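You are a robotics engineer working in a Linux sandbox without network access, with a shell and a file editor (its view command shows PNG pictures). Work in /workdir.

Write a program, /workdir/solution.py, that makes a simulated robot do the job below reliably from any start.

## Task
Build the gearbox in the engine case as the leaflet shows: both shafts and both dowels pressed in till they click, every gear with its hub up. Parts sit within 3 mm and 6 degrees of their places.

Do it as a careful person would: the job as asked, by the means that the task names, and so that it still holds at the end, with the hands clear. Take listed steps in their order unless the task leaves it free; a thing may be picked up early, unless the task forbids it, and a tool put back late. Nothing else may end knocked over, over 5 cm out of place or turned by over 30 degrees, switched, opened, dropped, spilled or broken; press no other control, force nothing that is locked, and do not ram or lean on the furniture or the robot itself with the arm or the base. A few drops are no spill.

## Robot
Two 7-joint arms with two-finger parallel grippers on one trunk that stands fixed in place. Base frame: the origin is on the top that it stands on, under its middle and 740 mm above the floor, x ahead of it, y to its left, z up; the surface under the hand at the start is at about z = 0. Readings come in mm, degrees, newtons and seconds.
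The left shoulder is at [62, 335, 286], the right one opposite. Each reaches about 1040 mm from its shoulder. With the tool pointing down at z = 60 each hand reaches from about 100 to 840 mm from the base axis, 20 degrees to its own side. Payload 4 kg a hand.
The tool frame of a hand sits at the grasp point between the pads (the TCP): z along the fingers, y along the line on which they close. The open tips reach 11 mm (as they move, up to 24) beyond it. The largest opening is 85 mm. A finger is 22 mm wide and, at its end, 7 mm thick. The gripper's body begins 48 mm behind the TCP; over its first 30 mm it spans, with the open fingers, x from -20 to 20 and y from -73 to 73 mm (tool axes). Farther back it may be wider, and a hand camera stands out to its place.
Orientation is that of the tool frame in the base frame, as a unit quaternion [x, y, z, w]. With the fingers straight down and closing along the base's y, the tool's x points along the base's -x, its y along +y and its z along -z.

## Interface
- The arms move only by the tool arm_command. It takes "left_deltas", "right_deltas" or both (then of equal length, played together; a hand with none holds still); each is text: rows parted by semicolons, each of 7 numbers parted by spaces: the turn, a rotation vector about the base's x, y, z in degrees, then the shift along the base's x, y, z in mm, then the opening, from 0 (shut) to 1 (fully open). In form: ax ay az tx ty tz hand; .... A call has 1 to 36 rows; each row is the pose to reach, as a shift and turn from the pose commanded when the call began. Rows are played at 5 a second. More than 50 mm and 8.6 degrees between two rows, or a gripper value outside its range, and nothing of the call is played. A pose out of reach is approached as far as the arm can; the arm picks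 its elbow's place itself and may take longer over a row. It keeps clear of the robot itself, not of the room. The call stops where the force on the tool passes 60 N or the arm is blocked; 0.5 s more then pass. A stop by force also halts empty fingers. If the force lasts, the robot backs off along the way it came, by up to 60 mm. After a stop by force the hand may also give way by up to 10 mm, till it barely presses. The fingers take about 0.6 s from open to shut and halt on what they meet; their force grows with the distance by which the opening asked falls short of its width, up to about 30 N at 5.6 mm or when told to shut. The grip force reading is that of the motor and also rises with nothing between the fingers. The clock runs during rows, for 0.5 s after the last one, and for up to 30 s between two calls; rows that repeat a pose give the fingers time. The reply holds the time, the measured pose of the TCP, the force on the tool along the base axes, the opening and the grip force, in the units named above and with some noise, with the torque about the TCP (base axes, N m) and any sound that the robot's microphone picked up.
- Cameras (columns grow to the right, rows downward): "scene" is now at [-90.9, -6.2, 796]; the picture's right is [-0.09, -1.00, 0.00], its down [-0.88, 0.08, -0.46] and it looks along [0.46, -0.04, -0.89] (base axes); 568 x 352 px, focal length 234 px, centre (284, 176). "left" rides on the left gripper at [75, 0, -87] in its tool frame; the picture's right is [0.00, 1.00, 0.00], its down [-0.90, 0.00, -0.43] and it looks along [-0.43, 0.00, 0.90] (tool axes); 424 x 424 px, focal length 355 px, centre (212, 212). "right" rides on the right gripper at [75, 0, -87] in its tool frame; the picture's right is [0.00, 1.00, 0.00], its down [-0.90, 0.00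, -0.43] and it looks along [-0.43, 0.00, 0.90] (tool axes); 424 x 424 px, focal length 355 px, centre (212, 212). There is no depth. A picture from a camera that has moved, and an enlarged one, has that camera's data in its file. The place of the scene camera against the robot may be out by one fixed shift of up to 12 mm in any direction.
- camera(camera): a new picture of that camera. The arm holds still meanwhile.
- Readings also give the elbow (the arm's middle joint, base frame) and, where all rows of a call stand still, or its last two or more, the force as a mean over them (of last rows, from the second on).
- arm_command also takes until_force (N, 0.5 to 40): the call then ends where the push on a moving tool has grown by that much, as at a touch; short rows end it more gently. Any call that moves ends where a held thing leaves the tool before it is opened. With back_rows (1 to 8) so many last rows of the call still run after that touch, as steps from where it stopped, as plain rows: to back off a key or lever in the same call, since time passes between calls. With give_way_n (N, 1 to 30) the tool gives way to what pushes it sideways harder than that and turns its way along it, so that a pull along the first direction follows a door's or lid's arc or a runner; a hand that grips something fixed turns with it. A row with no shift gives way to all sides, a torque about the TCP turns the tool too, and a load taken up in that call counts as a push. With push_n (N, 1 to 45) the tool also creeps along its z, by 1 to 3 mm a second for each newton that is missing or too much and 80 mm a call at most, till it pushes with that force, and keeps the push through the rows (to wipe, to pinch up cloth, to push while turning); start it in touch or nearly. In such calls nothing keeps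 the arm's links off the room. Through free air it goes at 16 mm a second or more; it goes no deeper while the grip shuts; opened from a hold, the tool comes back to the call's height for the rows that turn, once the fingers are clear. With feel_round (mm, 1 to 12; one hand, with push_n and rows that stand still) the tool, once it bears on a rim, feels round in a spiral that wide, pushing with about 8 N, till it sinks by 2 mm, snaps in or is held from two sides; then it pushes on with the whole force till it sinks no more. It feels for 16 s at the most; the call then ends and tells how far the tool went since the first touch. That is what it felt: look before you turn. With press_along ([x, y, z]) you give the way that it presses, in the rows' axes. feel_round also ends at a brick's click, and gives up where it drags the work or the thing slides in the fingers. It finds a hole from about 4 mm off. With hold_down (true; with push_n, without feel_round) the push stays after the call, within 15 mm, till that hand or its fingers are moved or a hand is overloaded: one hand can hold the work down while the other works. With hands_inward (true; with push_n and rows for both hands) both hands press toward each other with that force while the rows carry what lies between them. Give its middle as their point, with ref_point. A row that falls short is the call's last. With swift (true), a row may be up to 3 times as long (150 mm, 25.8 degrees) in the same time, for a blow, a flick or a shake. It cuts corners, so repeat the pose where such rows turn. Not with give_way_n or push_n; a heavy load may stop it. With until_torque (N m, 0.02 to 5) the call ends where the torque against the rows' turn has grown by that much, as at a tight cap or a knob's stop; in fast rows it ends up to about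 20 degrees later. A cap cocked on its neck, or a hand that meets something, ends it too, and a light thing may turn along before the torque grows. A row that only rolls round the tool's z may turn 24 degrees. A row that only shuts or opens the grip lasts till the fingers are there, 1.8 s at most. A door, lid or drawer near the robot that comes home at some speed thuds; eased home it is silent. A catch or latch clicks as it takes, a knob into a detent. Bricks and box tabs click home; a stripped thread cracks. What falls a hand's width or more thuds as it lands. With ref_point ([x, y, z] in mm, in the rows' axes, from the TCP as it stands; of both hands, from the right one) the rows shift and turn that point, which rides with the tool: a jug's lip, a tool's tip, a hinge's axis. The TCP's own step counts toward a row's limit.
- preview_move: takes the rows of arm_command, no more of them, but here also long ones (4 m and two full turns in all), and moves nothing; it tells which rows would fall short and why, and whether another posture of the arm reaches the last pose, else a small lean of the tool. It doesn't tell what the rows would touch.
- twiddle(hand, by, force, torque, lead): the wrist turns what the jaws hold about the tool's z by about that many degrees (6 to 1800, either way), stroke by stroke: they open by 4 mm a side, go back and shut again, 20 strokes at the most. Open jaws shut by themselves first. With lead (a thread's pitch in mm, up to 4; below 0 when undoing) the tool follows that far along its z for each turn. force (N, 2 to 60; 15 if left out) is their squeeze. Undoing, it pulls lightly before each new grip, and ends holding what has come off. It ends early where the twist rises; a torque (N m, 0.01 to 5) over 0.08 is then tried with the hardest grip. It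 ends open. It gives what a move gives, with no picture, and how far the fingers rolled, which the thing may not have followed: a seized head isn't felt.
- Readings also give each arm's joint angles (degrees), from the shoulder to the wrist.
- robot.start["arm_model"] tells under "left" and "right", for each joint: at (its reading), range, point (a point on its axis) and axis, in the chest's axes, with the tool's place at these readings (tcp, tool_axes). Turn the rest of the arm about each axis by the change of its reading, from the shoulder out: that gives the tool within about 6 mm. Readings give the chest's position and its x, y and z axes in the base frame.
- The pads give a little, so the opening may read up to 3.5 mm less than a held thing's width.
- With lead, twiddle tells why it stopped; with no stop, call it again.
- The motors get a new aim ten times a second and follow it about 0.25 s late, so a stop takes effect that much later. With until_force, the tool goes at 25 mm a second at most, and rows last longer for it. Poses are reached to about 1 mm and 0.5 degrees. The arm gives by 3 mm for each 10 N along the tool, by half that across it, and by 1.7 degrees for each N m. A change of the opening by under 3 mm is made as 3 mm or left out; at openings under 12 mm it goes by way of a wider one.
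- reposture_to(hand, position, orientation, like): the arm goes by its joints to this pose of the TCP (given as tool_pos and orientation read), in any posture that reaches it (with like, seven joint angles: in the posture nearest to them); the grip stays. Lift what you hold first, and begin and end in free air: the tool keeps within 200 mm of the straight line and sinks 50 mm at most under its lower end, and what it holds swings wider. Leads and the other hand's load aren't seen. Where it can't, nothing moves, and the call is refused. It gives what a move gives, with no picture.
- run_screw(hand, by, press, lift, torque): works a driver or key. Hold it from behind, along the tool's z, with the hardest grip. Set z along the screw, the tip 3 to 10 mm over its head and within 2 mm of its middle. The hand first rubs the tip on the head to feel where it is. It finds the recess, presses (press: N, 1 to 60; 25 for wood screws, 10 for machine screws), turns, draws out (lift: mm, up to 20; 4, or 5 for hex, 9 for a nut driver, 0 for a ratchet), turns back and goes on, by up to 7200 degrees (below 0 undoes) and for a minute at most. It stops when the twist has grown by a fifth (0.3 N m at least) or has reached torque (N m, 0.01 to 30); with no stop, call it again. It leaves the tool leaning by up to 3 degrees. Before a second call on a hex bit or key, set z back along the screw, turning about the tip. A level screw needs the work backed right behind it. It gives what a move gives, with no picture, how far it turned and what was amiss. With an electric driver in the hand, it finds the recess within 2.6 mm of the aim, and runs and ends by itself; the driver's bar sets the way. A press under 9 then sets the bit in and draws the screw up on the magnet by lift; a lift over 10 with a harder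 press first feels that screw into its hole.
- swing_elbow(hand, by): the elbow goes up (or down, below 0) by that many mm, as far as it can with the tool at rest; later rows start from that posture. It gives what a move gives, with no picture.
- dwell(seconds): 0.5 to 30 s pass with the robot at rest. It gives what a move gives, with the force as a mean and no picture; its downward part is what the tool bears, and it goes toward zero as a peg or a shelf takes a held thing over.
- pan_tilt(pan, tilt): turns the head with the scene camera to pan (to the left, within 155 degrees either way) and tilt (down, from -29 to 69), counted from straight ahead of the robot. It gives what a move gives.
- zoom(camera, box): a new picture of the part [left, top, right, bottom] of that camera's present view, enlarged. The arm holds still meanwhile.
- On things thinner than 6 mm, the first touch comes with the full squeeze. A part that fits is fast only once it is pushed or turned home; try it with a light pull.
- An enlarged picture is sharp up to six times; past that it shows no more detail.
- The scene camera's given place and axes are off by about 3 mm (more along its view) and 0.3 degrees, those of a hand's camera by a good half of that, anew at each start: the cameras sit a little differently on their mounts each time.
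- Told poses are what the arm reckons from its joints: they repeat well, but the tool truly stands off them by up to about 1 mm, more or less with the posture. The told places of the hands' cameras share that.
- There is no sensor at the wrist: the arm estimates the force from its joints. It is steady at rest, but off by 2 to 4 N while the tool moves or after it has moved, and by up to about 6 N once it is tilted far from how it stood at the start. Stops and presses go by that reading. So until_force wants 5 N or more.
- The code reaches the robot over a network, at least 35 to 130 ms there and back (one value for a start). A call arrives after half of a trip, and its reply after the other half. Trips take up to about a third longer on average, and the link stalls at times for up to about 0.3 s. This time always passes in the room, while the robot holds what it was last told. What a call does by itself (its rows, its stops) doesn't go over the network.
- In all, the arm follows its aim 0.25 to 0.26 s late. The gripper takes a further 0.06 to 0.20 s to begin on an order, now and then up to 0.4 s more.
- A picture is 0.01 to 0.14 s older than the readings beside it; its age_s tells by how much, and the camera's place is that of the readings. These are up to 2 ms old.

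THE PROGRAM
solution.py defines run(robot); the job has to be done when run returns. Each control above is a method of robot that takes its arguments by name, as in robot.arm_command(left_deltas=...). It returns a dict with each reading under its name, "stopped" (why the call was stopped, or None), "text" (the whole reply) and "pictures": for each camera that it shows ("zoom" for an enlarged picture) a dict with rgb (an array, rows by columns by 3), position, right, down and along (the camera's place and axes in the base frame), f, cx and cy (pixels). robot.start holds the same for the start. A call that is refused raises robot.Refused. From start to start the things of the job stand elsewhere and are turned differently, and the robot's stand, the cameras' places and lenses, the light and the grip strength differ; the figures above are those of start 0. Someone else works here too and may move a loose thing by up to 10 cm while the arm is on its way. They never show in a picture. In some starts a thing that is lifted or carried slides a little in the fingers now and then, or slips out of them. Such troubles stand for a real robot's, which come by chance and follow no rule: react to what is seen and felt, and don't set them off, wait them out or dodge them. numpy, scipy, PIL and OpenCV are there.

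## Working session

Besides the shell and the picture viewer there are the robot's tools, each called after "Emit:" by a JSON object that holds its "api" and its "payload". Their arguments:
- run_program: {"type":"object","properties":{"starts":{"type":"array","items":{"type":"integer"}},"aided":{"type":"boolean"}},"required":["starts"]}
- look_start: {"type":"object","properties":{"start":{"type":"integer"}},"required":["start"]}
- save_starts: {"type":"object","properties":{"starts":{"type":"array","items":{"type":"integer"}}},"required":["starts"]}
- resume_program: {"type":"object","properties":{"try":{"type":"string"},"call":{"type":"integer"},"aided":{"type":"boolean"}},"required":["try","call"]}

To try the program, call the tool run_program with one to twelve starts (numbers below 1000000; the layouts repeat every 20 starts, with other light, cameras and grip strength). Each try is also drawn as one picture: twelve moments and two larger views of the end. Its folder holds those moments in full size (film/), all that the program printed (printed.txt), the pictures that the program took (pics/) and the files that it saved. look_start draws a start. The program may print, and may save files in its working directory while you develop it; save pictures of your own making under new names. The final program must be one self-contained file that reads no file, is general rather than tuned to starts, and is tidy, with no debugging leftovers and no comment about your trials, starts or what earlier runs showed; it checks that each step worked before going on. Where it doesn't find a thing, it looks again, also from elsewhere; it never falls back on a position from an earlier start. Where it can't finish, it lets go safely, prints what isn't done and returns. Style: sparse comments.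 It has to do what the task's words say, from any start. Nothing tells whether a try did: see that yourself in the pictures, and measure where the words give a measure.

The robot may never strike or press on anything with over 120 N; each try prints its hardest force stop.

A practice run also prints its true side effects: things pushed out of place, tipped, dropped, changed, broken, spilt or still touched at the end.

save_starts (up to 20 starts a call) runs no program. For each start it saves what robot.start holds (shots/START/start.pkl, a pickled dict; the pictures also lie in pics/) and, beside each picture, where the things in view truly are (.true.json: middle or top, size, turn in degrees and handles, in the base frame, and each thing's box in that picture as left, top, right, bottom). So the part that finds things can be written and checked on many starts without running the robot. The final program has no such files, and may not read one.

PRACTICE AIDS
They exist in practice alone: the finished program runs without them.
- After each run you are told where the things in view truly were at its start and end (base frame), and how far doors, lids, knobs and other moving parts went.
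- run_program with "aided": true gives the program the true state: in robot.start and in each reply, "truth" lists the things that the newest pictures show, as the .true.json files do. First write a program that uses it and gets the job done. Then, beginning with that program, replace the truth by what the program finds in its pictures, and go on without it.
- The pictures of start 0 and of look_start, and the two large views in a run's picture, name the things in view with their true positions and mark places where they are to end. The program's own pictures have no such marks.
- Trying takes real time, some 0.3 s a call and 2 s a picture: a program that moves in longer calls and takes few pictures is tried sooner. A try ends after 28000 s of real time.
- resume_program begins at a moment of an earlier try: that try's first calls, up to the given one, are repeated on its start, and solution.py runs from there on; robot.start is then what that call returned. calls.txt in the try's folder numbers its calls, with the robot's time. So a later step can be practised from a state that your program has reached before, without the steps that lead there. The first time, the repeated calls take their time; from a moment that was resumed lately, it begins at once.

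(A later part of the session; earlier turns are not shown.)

```bash
cd /workdir && cat dev/p5_bench.py dev/p6_plan.py
```

```text
# ---------------------------------------------------------------- the bench and what lies on it

class Part:
    def __init__(self, name, shape, place, level):
        self.name, self.shape = name, shape
        self.seat = Pose(np.r_[place, level].astype(float), np.eye(3))
        self.pose = self.lost_at = None
        self.fitted = False
        self.tried = []
        self.misses = 0
        self.pressed_in = isinstance(shape, Shaft) or shape is DOWEL
        self.entry = BOSS_TOP if shape is DOWEL else DECK if self.pressed_in else SHAFT_TOP


def tilt_of(pose):
    return angle(pose.axis, Z)


def covers(outline, pose, point, margin=0.0):
    corners = cv2.convexHull(outline[:, :2].astype(np.float32))
    return cv2.pointPolygonTest(corners, tuple(pose.local(point)[:2].tolist()), True) > -margin


def tints(rgb):
    """Warmth, greenness and brightness of colours."""
    r, g, b = np.moveaxis(np.log(rgb + 12), -1, 0)
    return r - b, g - (r + b) / 2, (r + g + b) / 3


def looks_right(picture, shape, pose):
    """Tells the bush from the hubs and bearings, and one shaft from the other, by colour."""
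    if shape is BUSH:
        return tints(np.median(picture.colour(pose.at(cylinder(10.2, shape.height))), 0))[0] > .35
    if isinstance(shape, Shaft):
        own, usual = np.median(picture.colour(pose.at(cylinder(2, 45, 55, 65))), 0), np.median(picture.rgb, (0, 1))
        return (tints(own)[2] < tints(usual)[2] - .5) == (shape is MAIN_SHAFT)
    return True


def likely_places(view, shape, middle):
    rough = sweep(view, shape, middle, shape.attitudes(fine=False)[0], peaks=10, cell=2)
    return [shape.middle(fit.pose) for fit in distinct(rough, shape, 12)[:6]]


def peaks_of(field, view, middle, least, apart):
    """Points at the height of the view's middle where a field over the view is high, highest first."""
    found = []
    while len(found) < 8 and field.max() > least:
        place = cv2.minMaxLoc(field)[3]
        found.append(view.lift(place, middle[2]))
        cv2.circle(field, place, int(apart * view.density(middle)), -1, -1)
    return found


def busy_spots(view, middle):
    """Where edges run in all directions, as they do on a gear."""
    edges = view.directions(.7)
    every, real, imag = (cv2.GaussianBlur(field, (0, 0), 8 * view.density(middle))
                         for field in (np.abs(edges), edges.real.copy(), edges.imag.copy()))
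    return peaks_of(every - np.hypot(real, imag), view, middle, .15, 35)


def steel_spots(view, middle):
    """Where small patches of bright bare steel show."""
    warm, green, bright = tints(cv2.GaussianBlur(view.rgb, (0, 0), 1))
    table = green > np.percentile(green, 90) - .03
    steel = (np.clip((.07 - green) / .05, 0, 1) * np.clip((.33 - warm + np.median(warm[table])) / .12, 0, 1)
             * np.clip((bright - np.median(bright[table]) + .1) / .25, 0, 1) * view.mask)
    near, far = (cv2.GaussianBlur(steel, (0, 0), size * view.density(middle)) for size in (3, 14))
    return peaks_of(near - 2 * far, view, middle, .1, 14)


class Bench:
    def __init__(self):
        self.board = self.case = self.leaflet = None
        self.parts = [Part(*step) for step in STEPS]
        self.mistakes, self.suspects = [], []

    def loose(self):
        return [part for part in self.parts if not part.fitted]

    def pose_of(self, part):
        return self.case @ part.seat if part.fitted else part.pose

    def bodies(self, without=(), swell=1.0):
        return [self.pose_of(part).at(piece * [swell, swell, 1]) for part in self.parts
                if part not in without and self.pose_of(part) for piece in part.shape.pieces()]

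    def shift(self, by):
        self.board, self.case, self.leaflet = (pose.shifted(by) for pose in (self.board, self.case, self.leaflet))
        for part in self.parts:
            part.pose = part.pose and part.pose.shifted(by)

    def ground(self, point, margin=0.0):
        if covers(CASE_WALL, self.case, point):
            return self.case.p[2] + CASE_FLOOR
        return max([0] + [solid[:, 2].max() for solid in (BOARD_BLOCK, MAT_BLOCK, RACK_BLOCK)
                          if covers(solid, self.board, point, margin)])

    def rested(self, shape, pose, eye, most=np.inf):
        """Slides a fitted pose along the line of sight till the part stands on what is under it."""
        middle, tilt = shape.middle(pose), tilt_of(pose)
        level = self.ground(middle, shape.radius / 2)
        if isinstance(shape, Shaft):
            level = RACK_FLOOR if tilt < 20 and covers(RACK_BLOCK, self.board, pose.p) else min(level, 14)
        elif 9 < tilt % 90 < 75 and not covers(BOARD_BLOCK, self.board, middle, -shape.radius):
            level = 0
        gap = pose.at(shape.hull)[:, 2].min() - level
        return pose.shifted(-gap * (middle - eye) / (middle - eye)[2]) if abs(gap) < most else pose

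    def settled(self, picture, shape, pose):
        """A fitted pose put to rest; one that is nearly level is fitted again as quite level."""
        level = np.round(pose.axis[2]) * Z if abs(pose.axis[2]) > .7 else unit(pose.axis * [1, 1, 0])
        if angle(pose.axis, level) < 4:
            pose = Pose(shape.middle(pose) - level * shape.height / 2, swing(pose.axis, level) @ pose.R)
            pose = self.rested(shape, pose, picture.pose.p, max(shape.height / 8, 5))
            return refine(picture, shape, pose, [2, 2, .05, .03, .03, 3], (1, .5, .3)).pose
        return self.rested(shape, pose, picture.pose.p, 2)

    def find_board(self, picture):
        middle = np.array([330.0, 0, 6])
        view = picture.warped(middle, -Z, .5, (620, 320))
        rough = sweep(view, BOARD, middle, [turn(Z, a) for a in np.arange(-102, -77, 1.0)])[0]
        return refine(picture, BOARD, rough.pose, [15, 15, 15, .3, .3, 2], (8, 4, 2, 1))

    def find_case(self, picture):
        middle = self.board.at([0, 0, 14 + CASE.height / 2])
        view = picture.warped(middle, -Z, 1, (330, 220))
        rough = sweep(view, CASE, middle, [self.board.R @ turn(Z, a) for a in range(-40, 41, 2)])[0]
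        return refine(picture, CASE, rough.pose, [5, 5, .1, .05, .05, 2], (2, 1, .6))

    def find_leaflet(self, picture):
        middle = self.board.at([0, 210, LEAFLET.height / 2])
        view = picture.warped(middle, -Z, .7, (400, 130))
        rough = sweep(view, LEAFLET, middle, [self.board.R @ turn(Z, a) for a in np.arange(-15, 15.1, .5)])[0]
        return refine(picture, LEAFLET, rough.pose, [5, 5, .1, .1, .1, 2], (3, 2, 1))

    def mistaken(self, shape, point):
        return any(s is shape and np.linalg.norm((point - place)[:2]) < 12 for s, place in self.mistakes)

    def scan(self, picture, centre, half, wanted):
        """Looks for the wanted parts within half (along y and x) of a point; returns those that it misses."""
        middle = np.r_[centre[:2], 16]
        missing = list(wanted)

        def overview():
            return picture.warped(middle, -Z, 1.3, half)

        def settle(part, pose):
            part.pose = pose
            missing.remove(part)
            picture.hide(pose.at(part.shape.hull * [1.15, 1.15, 1]))

        def claim(part, places, least, within=5, attitudes=None):
            best = Fit(least, None)
            for place in places:
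                fit = find(picture, part.shape, place, within, [4, 4, 3, 5, 5, 5], attitudes)
                pose = self.rested(part.shape, fit.pose, picture.pose.p)
                if (fit.score > best.score and looks_right(picture, part.shape, fit.pose)
                        and not self.mistaken(part.shape, part.shape.middle(pose))):
                    best = Fit(fit.score, pose)
                if best.score > .7:
                    break
            if best.pose:
                settle(part, best.pose)

        for part in [part for part in missing if part.pose and picture.sees(part.shape.middle(part.pose))]:
            if polish(picture, part.shape, part.pose, [2, 2, 1, 2, 2, 3]).score > (.35 if part.shape is DOWEL else .55):
                settle(part, part.pose)
        for part in [part for part in missing if isinstance(part.shape, Shaft)]:
            holes = self.board.at(RACK_HOLES) + Z * Shaft.height / 2
            claim(part, filter(picture.sees, holes), .45, attitudes=[[np.eye(3)]])
        for body in [self.leaflet.at(LEAFLET_SHEET), *map(self.case.at, CASE_POSTS), *self.bodies(wanted, 1.1)]:
            picture.hide(body)
        for part in [part for shape in (*SILVER, *BLACK, BUSH, MAIN_SHAFT, COUNTERSHAFT)
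                     for part in missing if part.shape is shape]:
            claim(part, likely_places(overview(), part.shape, middle), .66)
        picture.hide(self.case.at(CASE_HULL))
        for part in [part for part in missing if part.shape is not DOWEL and not part.pose]:
            claim(part, busy_spots(overview(), middle), .5, within=22)
        spots = steel_spots(overview(), middle)
        for part in [part for part in missing if part.shape is DOWEL]:
            while spots and part in missing:
                claim(part, [spots.pop(0)], .6 if picture.pose.p[2] < 600 else .45 if part.pose else .35)
        self.suspects = busy_spots(overview(), middle) if missing else []
        return missing


# ---------------------------------------------------------------- room to move

MARGINS = 1, 4, 12


class Space:
    """The heights of all that one arm has to keep clear of, on a grid of 1 mm."""
    corner, size = np.array([-100, -800]), np.array([950, 1600])

    def __init__(self, bench, arm, without=()):
        self.bench, self.arm = bench, arm
        board, case = bench.board, bench.case
        solids = [board.at(solid) for solid in (BOARD_BLOCK, MAT_BLOCK, RACK_BLOCK)] + bench.bodies(without)
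        solids += [case.at(np.c_[CASE_WALL, np.full(len(CASE_WALL), CASE_FLOOR)]), *map(case.at, CASE_POSTS)]
        solids += [case.at(cylinder(7.3, FLANGE, centre=lug)) for lug in LUGS]
        solids += [case.at(np.vstack([cylinder(3.4, FLANGE, centre=end) for end in ends]))
                   for ends in zip(CASE_WALL, CASE_WALL[1:])]
        solids += [bench.leaflet.at(block((-212, 212), (z * LEAFLET_SLOPE - 2, 195), (0, z + 3)))
                   for z in range(0, LEAFLET_TOP, 3)]
        for side in (-1, 1):
            # Past the ends of the board, where the parts give out, there may be rags and a wall.
            edge = max([400] + [side * board.local(part.pose.p)[0] for part in bench.parts if part.pose]) + 45
            solids += [board.at(block((edge + z / 1.5, 900), (z / 2 - 85, 600), (0, z)) * [side, 1, 1])
                       for z in range(0, 151, 10)]
            solids += [board.at(block((690, 900), (-500, 600), (0, 2000 if side > 0 else 220)) * [side, 1, 1])]
        heights = self.drawn(solids)
        self.heights = {}
        for margin in MARGINS:
            # The robot's own parts are drawn amply, and less so for the ways than for the places they lead to.
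            own = [cylinder(66 - margin, 350, centre=arm.shoulder[:2]), cylinder(80 - margin, 900),
                   cylinder(66 - margin, 900, centre=arm.shoulder[:2] * [1, -1]),
                   cylinder(97 - margin, 900, centre=arm.rest.at(15 * X)[:2] * [1, -1])]
            self.heights[margin] = np.maximum(cv2.dilate(heights, np.ones((2 * margin + 1,) * 2)), self.drawn(own))

    def drawn(self, solids):
        heights = np.zeros(self.size[::-1], np.float32)
        for solid in sorted(solids, key=lambda points: points[:, 2].max()):
            cells = (solid[:, :2] - self.corner).round().astype(np.int32)
            cv2.fillConvexPoly(heights, cv2.convexHull(cells), float(solid[:, 2].max()))
        return heights

    def under(self, points, margin):
        i, j = np.clip((points[:, :2] - self.corner).round().astype(int), 0, self.size - 1).T
        return self.heights[margin][j, i]

    def gap(self, pose, opening, margin, load=np.zeros((0, 3))):
        """How far the hand could sink before it comes within the margin of something."""
        pads, rest = hand_points(round(opening))
        near, far = pose.at(np.vstack([pads, load])), pose.at(rest)
        return min((near[:, 2] - self.under(near, margin)).min(), (far[:, 2] - self.under(far, margin)).min() - margin)

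    def squeeze(self, pose, opening):
        """A cost that grows as the room round the hand gets tight."""
        return sum(cost for margin, cost in ((4, 4.0), (12, 1.5)) if self.gap(pose, opening, margin) < -2.5)

    def under_shelf(self, q, room=50):
        tool, elbow = self.arm.forward(q)
        forearm = np.linspace(tool.p - HAND * tool.axis, elbow, 8)
        edge = np.array([self.bench.board.p[0] + 90, 625])
        return np.hypot(*(edge - forearm[:, ::2]).clip(0).T).min() > room

    def posture(self, pose, like=None):
        q = self.arm.posture(pose, like)
        return q if q is not None and self.under_shelf(q) else None

    def roomy(self, pose, margin):
        return self.gap(pose, max(self.arm.width, self.arm.opening), margin, self.arm.carried()) > margin

    def straight(self, goal):
        """Whether a short straight move to the goal will do."""
        postures = [self.posture(pose, self.arm.joints) for pose in self.arm.line(goal, 5)]
        return (all(q is not None and np.abs(q - self.arm.joints).max() < 35 for q in postures)
                and all(self.roomy(pose, 4) for pose in self.arm.line(goal, 5)))

    def passable(self, a, b, margin):
        return all(self.under_shelf(q, 44) and self.roomy(self.arm.forward(q)[0], margin)
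                   for q in np.linspace(a, b, int(np.abs(b - a).max() / 2) + 2))

    def route(self, goal):
        """A pose above the hand and postures from there to above the goal, all with room to spare."""
        arm = self.arm
        outer, inner = (Pose(arm.mirror @ point, tool_axes(azimuth * arm.sign))
                        for point, azimuth in (([260, 320, 200], 0), ([270, 130, 200], -40)))
        for margin, vias in product((12, 4), ([], [outer], [inner], [outer, inner], [inner, outer])):
            for floor in range(60, 281, 10):
                poses = [stop.shifted(Z * max(floor - stop.p[2], 0)) for stop in (arm.aim, *vias, goal)]
                postures = [arm.joints if near(poses[0], arm.aim, 1, 1) else self.posture(poses[0], arm.joints)]
                postures += map(self.posture, poses[1:])
                if all(q is not None for q in postures) and all(
                        self.passable(a, b, margin) for a, b in zip(postures, postures[1:])):
                    return poses[0], postures
        raise Trouble(f'no free way for the {arm.side} arm')

    def flat_spots(self, count=4):
        """Bare places on the board or the table, handy for the arm, to set a part down."""
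        spots = []
        for x in range(-400, 401, 20):
            for y in range(-200, 201, 20):
                point = self.bench.board.at([x, y, 0])
                point[2] = self.bench.ground(point)
                tops = self.under(point + np.vstack([cylinder(r, 0) for r in range(0, 101, 20)]), 12).reshape(6, -1)
                room = np.argmax(np.r_[(np.abs(tops - point[2]) > 2.5).any(1), True])
                q = self.arm.posture(Pose(point + 25 * Z, tool_axes(bearing(point - self.arm.shoulder))))
                if room > 2 and q is not None:
                    cost = strain(q) - 2 * room + np.linalg.norm(point - self.bench.case.p) / 60 + 3 * (point[2] == 0)
                    spots.append((cost, len(spots), point))
        kept = []
        for _, _, point in sorted(spots):
            if all(np.linalg.norm(point - other) > 50 for other in kept):
                kept.append(point)
        return kept[:count]


# ---------------------------------------------------------------- choosing how to hold and to set down

PURPOSES = 'fit', 'stand', 'lay'
Grasp = namedtuple('Grasp', 'cost arm pose width opening')
Release = namedtuple('Release', 'cost pose opening q')


def strain(q):
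    """A cost for postures near the limits of the elbow, the wrist and its roll."""
    return max(q[3] - 134, 0) * .4 + max(45 - q[3], 0) * .15 + max(abs(q[5]) - 95, 0) * .2 + max(abs(q[6]) - 140, 0) * .1


def pad_pose(frame, spin, pitch, corner, low, width):
    """Tool pose with the pads' lowest corner at a given height over the frame's origin and so far to the side."""
    R = tool_axes(spin, pitch)
    across, along = 11 * np.cos(np.radians(pitch)), 11 * np.sin(np.radians(abs(pitch)))
    tips = np.copysign(1, pitch) * (corner + across) * heading(spin) + (low + along) * Z
    return frame @ Pose(tips - tip_depth(width) * R[:, 2], R)


def axial_grips(shape, foot, axis, sizes):
    """Grips from the upper end of a part that stands, with the hand leaning by one of the sizes."""
    frame = Pose(foot, np.eye(3) if axis[2] > .9975 else swing(Z, axis) @ turn(Z, bearing(axis)))
    for size, side, spin in product(sizes, (1, -1), range(0, 360, 15)):
        corner = -11 * max(1 - size / 35, .3)
        if size or side > 0:
            yield pad_pose(frame, spin, side * size, corner, shape.grip_level, shape.width), shape.width, .12 * size
            if isinstance(shape, Gear) and size <= 20:
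                by_hub = pad_pose(frame, spin, side * size, corner, shape.face + 1, shape.hub_width)
                yield by_hub, shape.hub_width, 5 + .25 * size


def slanted_grips(shape, foot, axis):
    """Grips on a lying part with which the hand can set it upright."""
    frame = Pose(foot, swing(Z, axis) @ turn(Z, bearing(axis)))
    for size, side, roll in product((35, 45, 55), (1, -1), (0, -12, 12)):
        corner = min(shape.width / 2 - .9 - 22 * np.cos(np.radians(size)), -3)
        low = 1.5 if shape.two_way else shape.grip_level
        pose = pad_pose(frame, 90 - 90 * side + roll, side * size, corner, low, shape.width)
        yield pose, shape.width, .1 * abs(size - 45)


def pinches(shape, pose):
    """Grips from above on a lying part, across it or on its ends, to get it out of a tight place."""
    frame = Pose(shape.middle(pose), turn(Z, bearing(pose.axis)))
    ways = [(0, shape.width, 0, 4)]
    for askew in range(-32, 33, 8) if shape is DOWEL else [0] * (shape.height < OPENING):
        span = shape.height * np.cos(np.radians(askew)) + shape.width * np.sin(np.radians(abs(askew)))
        ways.append((90 + askew, span, 3 + .25 * abs(askew), -2))
    for (spin, span, cost, last), back, pitch, roll in product(ways, (0, 180), (0, -15, 15, -30, 30), (0, -12, 12)):
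        rolled = frame @ Pose(np.zeros(3), turn(heading(spin), roll))
        for corner, side in product(range(-11, last + 1, 3), (1,) if pitch else (1, -1)):
            tool = pad_pose(rolled, spin + back, pitch or side * .01, corner, max(.9 - shape.width / 2, -6), span)
            yield tool, span, cost + .1 * abs(pitch) + .3 * abs(corner + 11 - abs(pitch) / 4)


def grips(shape, pose, purpose):
    """Tool poses that close on the part, each with the width and a cost."""
    ends = [(pose.p, pose.axis), (pose.at(Z * shape.height), -pose.axis)][:1 + shape.two_way]
    if purpose == 'lay':
        if abs(pose.axis[2]) <= .5:
            yield from pinches(shape, pose)
        elif isinstance(shape, Gear) and pose.axis[2] < 0:
            yield from axial_grips(shape, pose.at(Z * shape.face), -pose.axis, (35, 45, 55))
        return
    for foot, axis in ends:
        if axis[2] > .5:
            yield from axial_grips(shape, foot, axis, range(0, 11 if shape is DOWEL else 61, 10))
        elif axis[2] > -.5 and (purpose == 'stand' or shape is not DOWEL):
            yield from slanted_grips(shape, foot, axis)


def squared(shape, hold):
    """How a part comes to lie between the pads: they centre it and turn it into their plane."""
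    axis = unit(hold.axis * ([1, 0, 1] if abs(hold.axis[1]) < .7 else Y))
    return Pose(shape.middle(hold) * [1, 0, 1] - axis * shape.height / 2, swing(hold.axis, axis) @ hold.R)


def footing(shape, hold, purpose):
    """The point on which a held part is to stand and its upward direction, in the tool frame."""
    if purpose == 'lay':
        up = unit(hold.axis * hold.axis[2] - Z)
        return shape.middle(hold) - shape.radius * up, up
    if shape.two_way and hold.axis[2] > 0:
        return hold.at(Z * shape.height), -hold.axis
    return hold.p, hold.axis


def poses_over(point, foot, up):
    level = swing(up, Z)
    level = turn(Z, 90 - bearing(level[:, 1])) @ level
    return [Pose(point - R @ foot, R) for R in (turn(Z, a) @ level for a in range(0, 360, 15))]


def releases(space, part, hold, width, purpose, spots=()):
    """The ways in which the arm can bring a held part to its seat or to a free spot."""
    case = space.bench.case
    foot, up = footing(part.shape, hold, purpose)
    slides = purpose == 'fit' and not part.pressed_in
    rise = part.entry - part.seat.p[2] if purpose == 'fit' else 0
    spare = rise - 20 if slides else rise - 6 if rise else 5 if purpose == 'lay' else 2
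    found = []
    for rank, point in enumerate([case.at(part.seat.p)] if purpose == 'fit' else spots):
        for pose in poses_over(point, foot, up):
            if space.posture(pose.shifted(Z * (rise + 20))) is None:
                continue
            for opening in (width + 12, width + 6):
                short = max(.4 - min(space.gap(pose, w, 1) for w in (width, opening)), 0)
                short = short + 2 if short and slides else short
                low = pose.shifted(Z * short)
                q = space.posture(low)
                if short <= spare + .8 and q is not None:
                    cost = strain(q) + space.squeeze(low, opening) + short * (.04 if slides else 1) + rank
                    found.append(Release(cost + (opening < width + 12), low, opening, q))
                    break
    return found


def detour(arm, pose, q, kept):
    """A cost for the way to a pose, and for giving up the axes that were chosen before."""
    changed = kept is not None and Rotation.from_matrix(pose.R @ kept.T).magnitude() > np.radians(9)
    return np.abs(q - arm.joints).max() / 90 + 5 * changed


def room_for(space, pose, width):
    """The widest opening with which the fingers get to a pose, and how far they have to stay above it."""
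    shut = space.gap(pose, width, 1)
    for opening in (width + 14, width + 7, width + 4) if shut > -1.5 else ():
        gap = min(shut, space.gap(pose, opening, 1), space.gap(pose.shifted(-20 * pose.axis), opening, 1))
        if gap > -1.5:
            return opening, max(.5 - gap, 0)
    return None, None


def best_grasp(spaces, part, active, kept=None, tried=()):
    """The best way to take a part: straight to its seat if it can be, else to set it down more handily."""
    shape = part.shape
    for purpose in PURPOSES:
        found = []
        for space in spaces:
            arm, options = space.arm, {}
            spots = space.flat_spots() if purpose != 'fit' else ()
            for pose, width, cost in grips(shape, part.pose, purpose):
                opening, short = room_for(space, pose, width)
                q = space.posture(pose) if opening else None
                if q is None or space.posture(pose.shifted(60 * Z - 20 * pose.axis)) is None:
                    continue
                pose = pose.shifted(Z * short)
                hold = squared(shape, pose.inverse() @ part.pose)
                key = np.round(np.r_[footing(shape, hold, purpose)[1] * 8, width]).astype(int).tobytes()
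                if key not in options:
                    options[key] = releases(space, part, hold, width, purpose, spots)
                if options[key]:
                    cost += min(release.cost + np.abs(release.q - q).max() / 100 for release in options[key])
                    cost += (strain(q) + space.squeeze(pose, opening) + 40 / (opening - width)
                             + 1.5 * short + 6 * abs(pose.R[2, 1]) + angle(pose.axis, -Z) / 40
                             + detour(arm, pose, q, kept) + 1.5 * (arm is not active)
                             + 2 * sum(near(pose, other, 6, 20) for other in tried))
                    found.append(Grasp(cost, arm, pose, width, opening))
        if found:
            return min(found, key=lambda grasp: grasp.cost)
    return None
```

```bash
cd /workdir && cat dev/p7_job.py
```

```text
# ---------------------------------------------------------------- the job

class Job:
    def __init__(self, robot):
        self.robot = robot
        self.arms = [Arm(robot, side) for side in ('left', 'right')]
        self.arm = self.arms[1]
        self.bench = Bench()
        self.scene_error = np.zeros(3)

    def space(self):
        return Space(self.bench, self.arm, [self.arm.load])

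    def travel(self, goal):
        arm, space = self.arm, self.space()
        if not space.straight(goal):
            above, postures = space.route(goal)
            while not near(above, arm.aim, 1, 1):
                arm.move(above)
                above, postures = space.route(goal)
            for a, b in zip(postures, postures[1:]):
                for q in np.linspace(a, b, int(np.abs(b - a).max() / 70) + 2)[1:]:
                    arm.settle(q)
        arm.move(goal)

    def park(self):
        if not near(self.arm.aim, self.arm.rest, 5, 5):
            self.travel(self.arm.rest)

    def use(self, arm):
        if arm is not self.arm:
            self.park()
            self.arm = arm

    # Looking

    def mosaic(self):
        """The bench as the head sees it, put together from six enlarged pictures."""
        self.robot.pan_tilt(pan=0, tilt=62)
        whole, f = Picture.of(self.robot.start['pictures']['scene']), 1200
        tile = np.array(whole.rgb.shape[1::-1])
        size = tile * whole.f / f
        shots = [[self.robot.zoom(camera='scene', box=np.r_[corner, corner + size].tolist())['pictures']['zoom']
                  for corner in whole.centre + .5 + size * [(-1.5, row), (-.5, row), (.5, row)]] for row in (-1, 0)]
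        rgb = np.vstack([np.hstack([shot['rgb'] for shot in row]) for row in shots])
        return Picture.of(dict(shots[0][0], rgb=rgb, f=f, cx=1.5 * tile[0], cy=tile[1]), self.scene_error)

    def survey(self):
        """Finds the case and all loose parts anew."""
        bench, first = self.bench, self.bench.board is None
        if not first:
            self.park()
        picture = self.mosaic()
        board = bench.find_board(picture)
        if board.score < .3:
            raise Trouble('the parts board is not in view')
        if first:
            sight = picture.pose.p - board.pose.p
            self.scene_error = -sight * board.pose.p[2] / sight[2]
            picture.pose = picture.pose.shifted(self.scene_error)
        bench.board = Pose((board.pose.p + first * self.scene_error) * [1, 1, 0], turn(Z, bearing(board.pose.R[:, 0])))
        bench.case, bench.leaflet = bench.find_case(picture).pose, bench.find_leaflet(picture).pose
        bench.scan(picture, bench.board.p, (460, 240), [part for part in bench.loose() if part is not self.arm.load])
        if first:
            case, middle = bench.case, bench.case.at([-20, 0, DECK])
            self.hover_over(middle)
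            self.find_case(middle, 140)
            error, bench.case = (bench.case.p - case.p) * [1, 1, 0], case
            self.scene_error += error
            bench.shift(error)
        self.search()

    def hover_over(self, point, facing=None):
        """Brings the camera of the handier arm high over a point, if need be with the tool's y facing a given way."""
        options = []
        for arm in self.arms if facing is None and not self.arm.load else [self.arm]:
            space = Space(self.bench, arm, [arm.load])
            for azimuth, pitch, away in product(range(0, 360, 15), (0, -20, 20), (210, 170)):
                R = tool_axes(azimuth, pitch)
                pose = Pose(point - R @ [15, 0, away], R)
                q = space.posture(pose)
                if q is not None and space.roomy(pose, 12):
                    way = np.abs(q - arm.joints).max() / 80 if facing is None else angle(R[:, 1], facing) / 5
                    options.append((strain(q) + way + abs(pitch) / 5 - away / 40 + (arm is not self.arm), arm, pose))
        if not options:
            raise Trouble('a place is out of reach')
        _, arm, pose = min(options, key=lambda option: option[0])
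        self.use(arm)
        self.travel(pose)

    def search(self):
        """Goes over the bench with the hand cameras for the parts that the head did not find."""
        bench = self.bench
        lost = [part.lost_at for part in bench.loose() if not part.pose and part.lost_at is not None]
        grid = [bench.board.at([x, y * way, 16]) for x, way in zip((-360, -180, 0, 180, 360), (1, -1, 1, -1, 1))
                for y in (-150, 0, 150)]
        for place in lost + bench.suspects[:3] + grid:
            missing = [part for part in bench.loose() if not part.pose]
            if not missing:
                return
            try:
                self.hover_over(place)
            except Trouble:
                continue
            bench.scan(self.arm.look(place, 125), place, (125, 125), missing)
        bench.mistakes.clear()

    def find_case(self, point, half):
        bench = self.bench
        picture = self.arm.look(point, half)
        for body in bench.bodies(swell=1.1):
            picture.hide(body)
        fit = refine(picture, CASE, bench.case, [3, 3, 1, .1, .1, 1], (2, 1, .5))
        if fit.score < .6:
            elsewhere = bench.find_case(self.arm.look(point, 300)).pose
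            fit = max(fit, refine(picture, CASE, elsewhere, [3, 3, 1, .1, .1, 1], (2, 1, .5)), key=score_of)
        if fit.score < .4:
            raise Trouble('the case is not where it was')
        bench.case = fit.pose

    def spot(self, part):
        """Finds a loose part anew from close by; tells whether it lay where it was thought to."""
        bench, shape = self.bench, part.shape
        middle = shape.middle(part.pose)
        picture = self.arm.look(middle, max(shape.radius, shape.height / 3) + 25)
        picture.hide(bench.leaflet.at(LEAFLET_SHEET))
        fit = find(picture, shape, middle, 14, [4, 4, 2, 5, 5, 5])
        if fit.score > .6 and looks_right(picture, shape, fit.pose):
            part.pose = bench.settled(picture, shape, fit.pose)
            return True
        part.pose = None
        bench.scan(self.arm.look(middle, 200), middle, (130, 130), [part])
        if not part.pose or np.linalg.norm(shape.middle(part.pose) - middle) > 20:
            bench.mistakes.append((shape, middle))
        if not part.pose:
            raise Trouble(f'the {part.name} is not where it was')
        return False

    def check_hold(self):
        """Sees how the part lies in the hand now."""
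        arm = self.arm
        shape = arm.load.shape
        picture = arm.look(shape.middle(arm.load.pose), max(shape.radius, shape.height / 2) + 12)
        picture.pose = arm.pose.inverse() @ picture.pose
        picture.mask[:] = 1
        slack = [.05, .2, 2, .05, .05, 5] if arm.load.pressed_in else [1.5, .3, 2, .3, 2, 5]
        fit = polish(picture, shape, arm.hold, slack)
        if fit.score < .55:
            pivot, down = Pose(Z * (tip_depth(arm.width) - 5), np.eye(3)), -arm.pose.R[2] * [1, 0, 1]
            if isinstance(shape, Shaft):
                changes = product(range(-3, 37, 3), [0])
            else:
                changes, slack = product(range(-3, 13, 3), range(-24, 25, 6)), [2, .3, 2, .5, 4, 3]
            guesses = [Pose(pivot.p + slide * down, turn(Y, tilt)) @ pivot.inverse() @ arm.hold for slide, tilt in changes]
            other = max((refine(picture, shape, guess, slack, (1.5, .8)) for guess in guesses), key=score_of)
            other = polish(picture, shape, other.pose, slack)
            fit = other if other.score > fit.score + .1 else fit
        if fit.score > .4:
            arm.hold = fit.pose
            arm.load.pose = arm.pose @ arm.hold

    def seen_seated(self, part):
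        bench, shape = self.bench, part.shape
        seat = bench.case @ part.seat
        picture = self.arm.look(shape.middle(seat), max(shape.radius, shape.height / 2) + 20)
        for shaft in [other for other in bench.parts if other.fitted and isinstance(other.shape, Shaft)]:
            pose = bench.pose_of(shaft)
            picture.hide(pose.at(shaft.shape.above(seat.p[2] + shape.height - pose.p[2])))
        fit = polish(picture, shape, seat, [.7, .7, 4, 2, 2, 5])
        return fit.score > .45 and np.linalg.norm(fit.pose.p - seat.p) < 3 + 3 * part.pressed_in and tilt_of(fit.pose) < 6

    def seated(self, part):
        """Whether the part shows at its seat, from where the hand is or else from above."""
        if self.arm.lens.sees(self.arm.pose.local(self.bench.case.at(part.seat.p))) and self.seen_seated(part):
            return True
        seat = self.bench.case.at(part.seat.p)
        self.hover_over(seat, self.bench.case.R[:, 0] * self.arm.sign)
        self.find_case(seat, 130)
        return self.seen_seated(part)

    # Taking

    def approach(self, part):
        """Hovers over the part till the arm that is to take it has had a fresh look at it."""
        fresh, kept, tried = False, None, list(part.tried)
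        for looks in range(5):
            middle = part.shape.middle(part.pose)
            grasp = best_grasp([Space(self.bench, arm, [part]) for arm in self.arms], part, self.arm, kept, tried)
            if not grasp and fresh:
                break
            if not grasp:
                self.hover_over(middle)
                fresh = self.spot(part)
                continue
            part.tried.append(grasp.pose)
            hover = grasp.pose.shifted(-20 * grasp.pose.axis)
            tips = hover.at(hand_points(round(grasp.opening))[0])[:, 2].min()
            hover = hover.shifted(Z * max(part.pose.at(part.shape.hull)[:, 2].max() + 35 - tips, 20))
            if fresh and grasp.arm is self.arm:
                self.arm.opening = min(grasp.opening, OPENING)
                self.travel(hover)
                return grasp
            self.use(grasp.arm)
            self.arm.opening = min(grasp.opening + 20, OPENING)
            up = part.pose.axis if abs(part.pose.axis[2]) > .6 else Z
            if looks and not fresh or abs(unit(hover.at(self.arm.lens.pose.p) - middle) @ up) < .7:
                self.hover_over(middle, hover.R[:, 1])
            else:
                self.travel(hover)
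            fresh, kept = self.spot(part), grasp.pose.R
        raise Trouble(f'no way to take the {part.name}')

    def take(self, part):
        shape = part.shape
        if not part.pose:
            raise Trouble(f'the {part.name} cannot be found')
        grasp = self.approach(part)
        arm, hover, planned = self.arm, self.arm.aim, part.pose
        arm.move(grasp.pose.shifted(-20 * grasp.pose.axis), 15)
        picture = arm.look(shape.middle(planned), max(shape.radius, shape.height / 3) + 12)
        fit = polish(picture, shape, planned, [2, 2, .1, .1, .1, 3])
        if fit.score < .35:
            raise Trouble(f'the {part.name} has been moved')
        part.pose = fit.pose
        goal = grasp.pose.shifted(shape.middle(part.pose) - shape.middle(planned))
        if not arm.feel(goal) and np.linalg.norm(arm.pose.p - goal.p) > 2.5:
            raise Trouble(f'something is in the way of the {part.name}')
        arm.grip(0)
        if abs(arm.width - grasp.width) > 3:
            raise Trouble(f'the {part.name} is not between the fingers')
        arm.load, arm.hold, arm.load_width = part, squared(shape, arm.pose.inverse() @ part.pose), arm.width
        arm.move(arm.aim.shifted(Z * min(hover.p[2] - arm.aim.p[2], 40)), 10)

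    # Putting

    def plan_release(self, purposes, kept):
        arm, space = self.arm, self.space()
        for purpose in purposes:
            spots = space.flat_spots() if purpose != 'fit' else ()
            options = releases(space, arm.load, arm.hold, arm.width, purpose, spots)
            if options:
                return purpose, min(options, key=lambda way: way.cost + 1.5 * detour(arm, way.pose, way.q, kept))
        raise Trouble(f'no way to set the {arm.load.name} down')

    def over(self, pose, height):
        """The pose raised till the lowest point of the load is at a height."""
        return pose.shifted(Z * (height - pose.at(self.arm.carried())[:, 2].min()))

    def put(self, part, purposes=PURPOSES):
        arm, bench, fresh = self.arm, self.bench, False
        for _ in range(6):
            purpose, release = self.plan_release(purposes, arm.aim.R if fresh else None)
            foot = release.pose.at(arm.carried())[:, 2].min()
            above = bench.case.p[2] + part.entry + (35 if part.pressed_in else 15) if purpose == 'fit' else foot + 35
            hover = self.over(release.pose, above)
            if fresh and near(hover, arm.aim, 12, 8):
                break
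            seat = bench.case.at(part.seat.p * [1, 1, 0] + DECK * Z)
            slanted = angle(hover.axis, -Z) > 23
            if purpose == 'fit' and slanted:
                self.hover_over(seat, hover.R[:, 1])
                self.find_case(seat, 130)
            self.travel(hover)
            if purpose == 'fit' and not slanted:
                self.find_case(seat, 70 if part.pressed_in else 120)
            if purpose != 'lay':
                self.check_hold()
            fresh = True
        else:
            raise Trouble(f'no steady hold on the {part.name}')
        if purpose != 'fit':
            arm.move(self.over(release.pose, foot + 8), 15)
            arm.feel(release.pose, 6, 2)
            self.let_go(release, hover)
        elif part.pressed_in:
            self.press_in(part, release, hover)
        else:
            self.slide_on(part, release, hover)

    def let_go(self, release, hover):
        self.arm.grip(release.opening)
        self.arm.move(self.arm.aim.shifted(Z * (hover.p[2] - self.arm.aim.p[2])), 20)

    def depth(self, part):
        """How far the foot of the held part is below the mouth of its seat."""
        foot, _ = footing(part.shape, self.arm.hold, 'fit')
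        return part.entry - self.bench.case.local(self.arm.pose.at(foot))[2]

    def slide_on(self, part, release, hover):
        arm = self.arm
        arm.move(hover.shifted(-8 * Z))
        arm.feel(release.pose)
        if self.depth(part) < 8:
            arm.move(hover)
            return
        self.let_go(release, hover)
        part.pose = None
        part.fitted = self.seated(part)
        if not part.fitted:
            raise Trouble(f'the {part.name} is not at its seat')

    def clicked(self):
        return any(arm.clicked for arm in self.arms)

    def press_in(self, part, release, hover):
        arm = self.arm
        arm.move(hover.shifted(-31 * Z), 15)
        arm.feel(release.pose.shifted(-2 * Z), 8, 1.5)
        if self.depth(part) < 3:
            arm.play([arm.aim] * 10, push_n=10, feel_round=min(3 + 1.5 * part.misses, 6), press_along=[0, 0, -1])
        if self.depth(part) < 3:
            part.misses += 1
            arm.move(arm.aim.shifted(10 * Z), 10)
            arm.move(hover, 10)
            return
        if not self.clicked():
            left = part.entry - part.seat.p[2] - self.depth(part)
            arm.feel(arm.aim.shifted(-Z * (left + 10)), 30, 1.5)
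        arm.play([arm.aim.shifted(Z * (arm.pose.p[2] - arm.aim.p[2]))])
        self.let_go(release, hover.shifted(Z * part.shape.height / 2))
        part.pose = None
        self.press_home(part)

    def press_home(self, part):
        """Unless it has clicked, pushes on top of a part that stands in its seat with the shut fingers."""
        arm = self.arm
        if not self.clicked():
            top = self.bench.case.at(part.seat.at(Z * part.shape.height))
            above = Pose(top + Z * (tip_depth(0) + 25), swing(arm.aim.axis, -Z) @ arm.aim.R)
            self.travel(above)
            arm.grip(0)
            arm.feel(above.shifted(-40 * Z), 38, 2)
            arm.move(above)
        part.fitted = self.clicked()
        if not part.fitted:
            raise Trouble(f'the {part.name} did not click')

    # The whole

    def recover(self, part):
        """Lets go of what is not held, and finds out how things stand."""
        arm = self.arm
        if not arm.load:
            arm.grip(max(arm.opening, arm.width + 10))
            by_seat = np.linalg.norm((arm.aim.p - self.bench.case.at(part.seat.p))[:2]) < 80
            if by_seat and not part.fitted and not part.pose and self.seated(part):
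                part.fitted = not part.pressed_in
                if part.pressed_in:
                    self.press_home(part)
        self.survey()

    def persist(self, step, part=None, tries=4):
        """Repeats a step till it tells that it is done."""
        trouble, past = None, []
        for _ in range(tries):
            try:
                if trouble and part:
                    self.recover(part)
                trouble = None
                if step() is not False:
                    return
            except (Trouble, self.robot.Refused) as error:
                trouble = error
                past.append(str(error))
                if past.count(str(error)) > 4 and not isinstance(error, Slipped):
                    break
        raise Trouble(trouble or f'the {part.name} does not go on')

    def advance(self, part):
        """Takes the part and puts it in its seat, or down in a handier way; tells whether it is fitted."""
        if not part.fitted and not self.arm.load:
            self.take(part)
        if not part.fitted:
            self.put(part)
        return part.fitted

    def build(self):
        for arm in self.arms:
            self.persist(arm.wake)
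        self.persist(self.survey)
        for part in self.bench.parts:
            for arm in self.arms:
                arm.clicked = False
            self.persist(lambda: self.advance(part), part, 20)

    def leave(self):
        """Sets down what is still in the hand and takes the arms out of the way."""
        arm = self.arm
        if arm.load:
            self.put(arm.load, PURPOSES[1:])
        if arm.opening < arm.width:
            arm.grip(arm.width + 10)
        self.park()


def run(robot):
    job = Job(robot)
    for stage in (job.build, lambda: job.persist(job.leave)):
        try:
            stage()
        except Trouble as trouble:
            print(f'Stopped: {trouble}.')
    if job.bench.loose():
        print('Not fitted:', ', '.join(part.name for part in job.bench.loose()))
```

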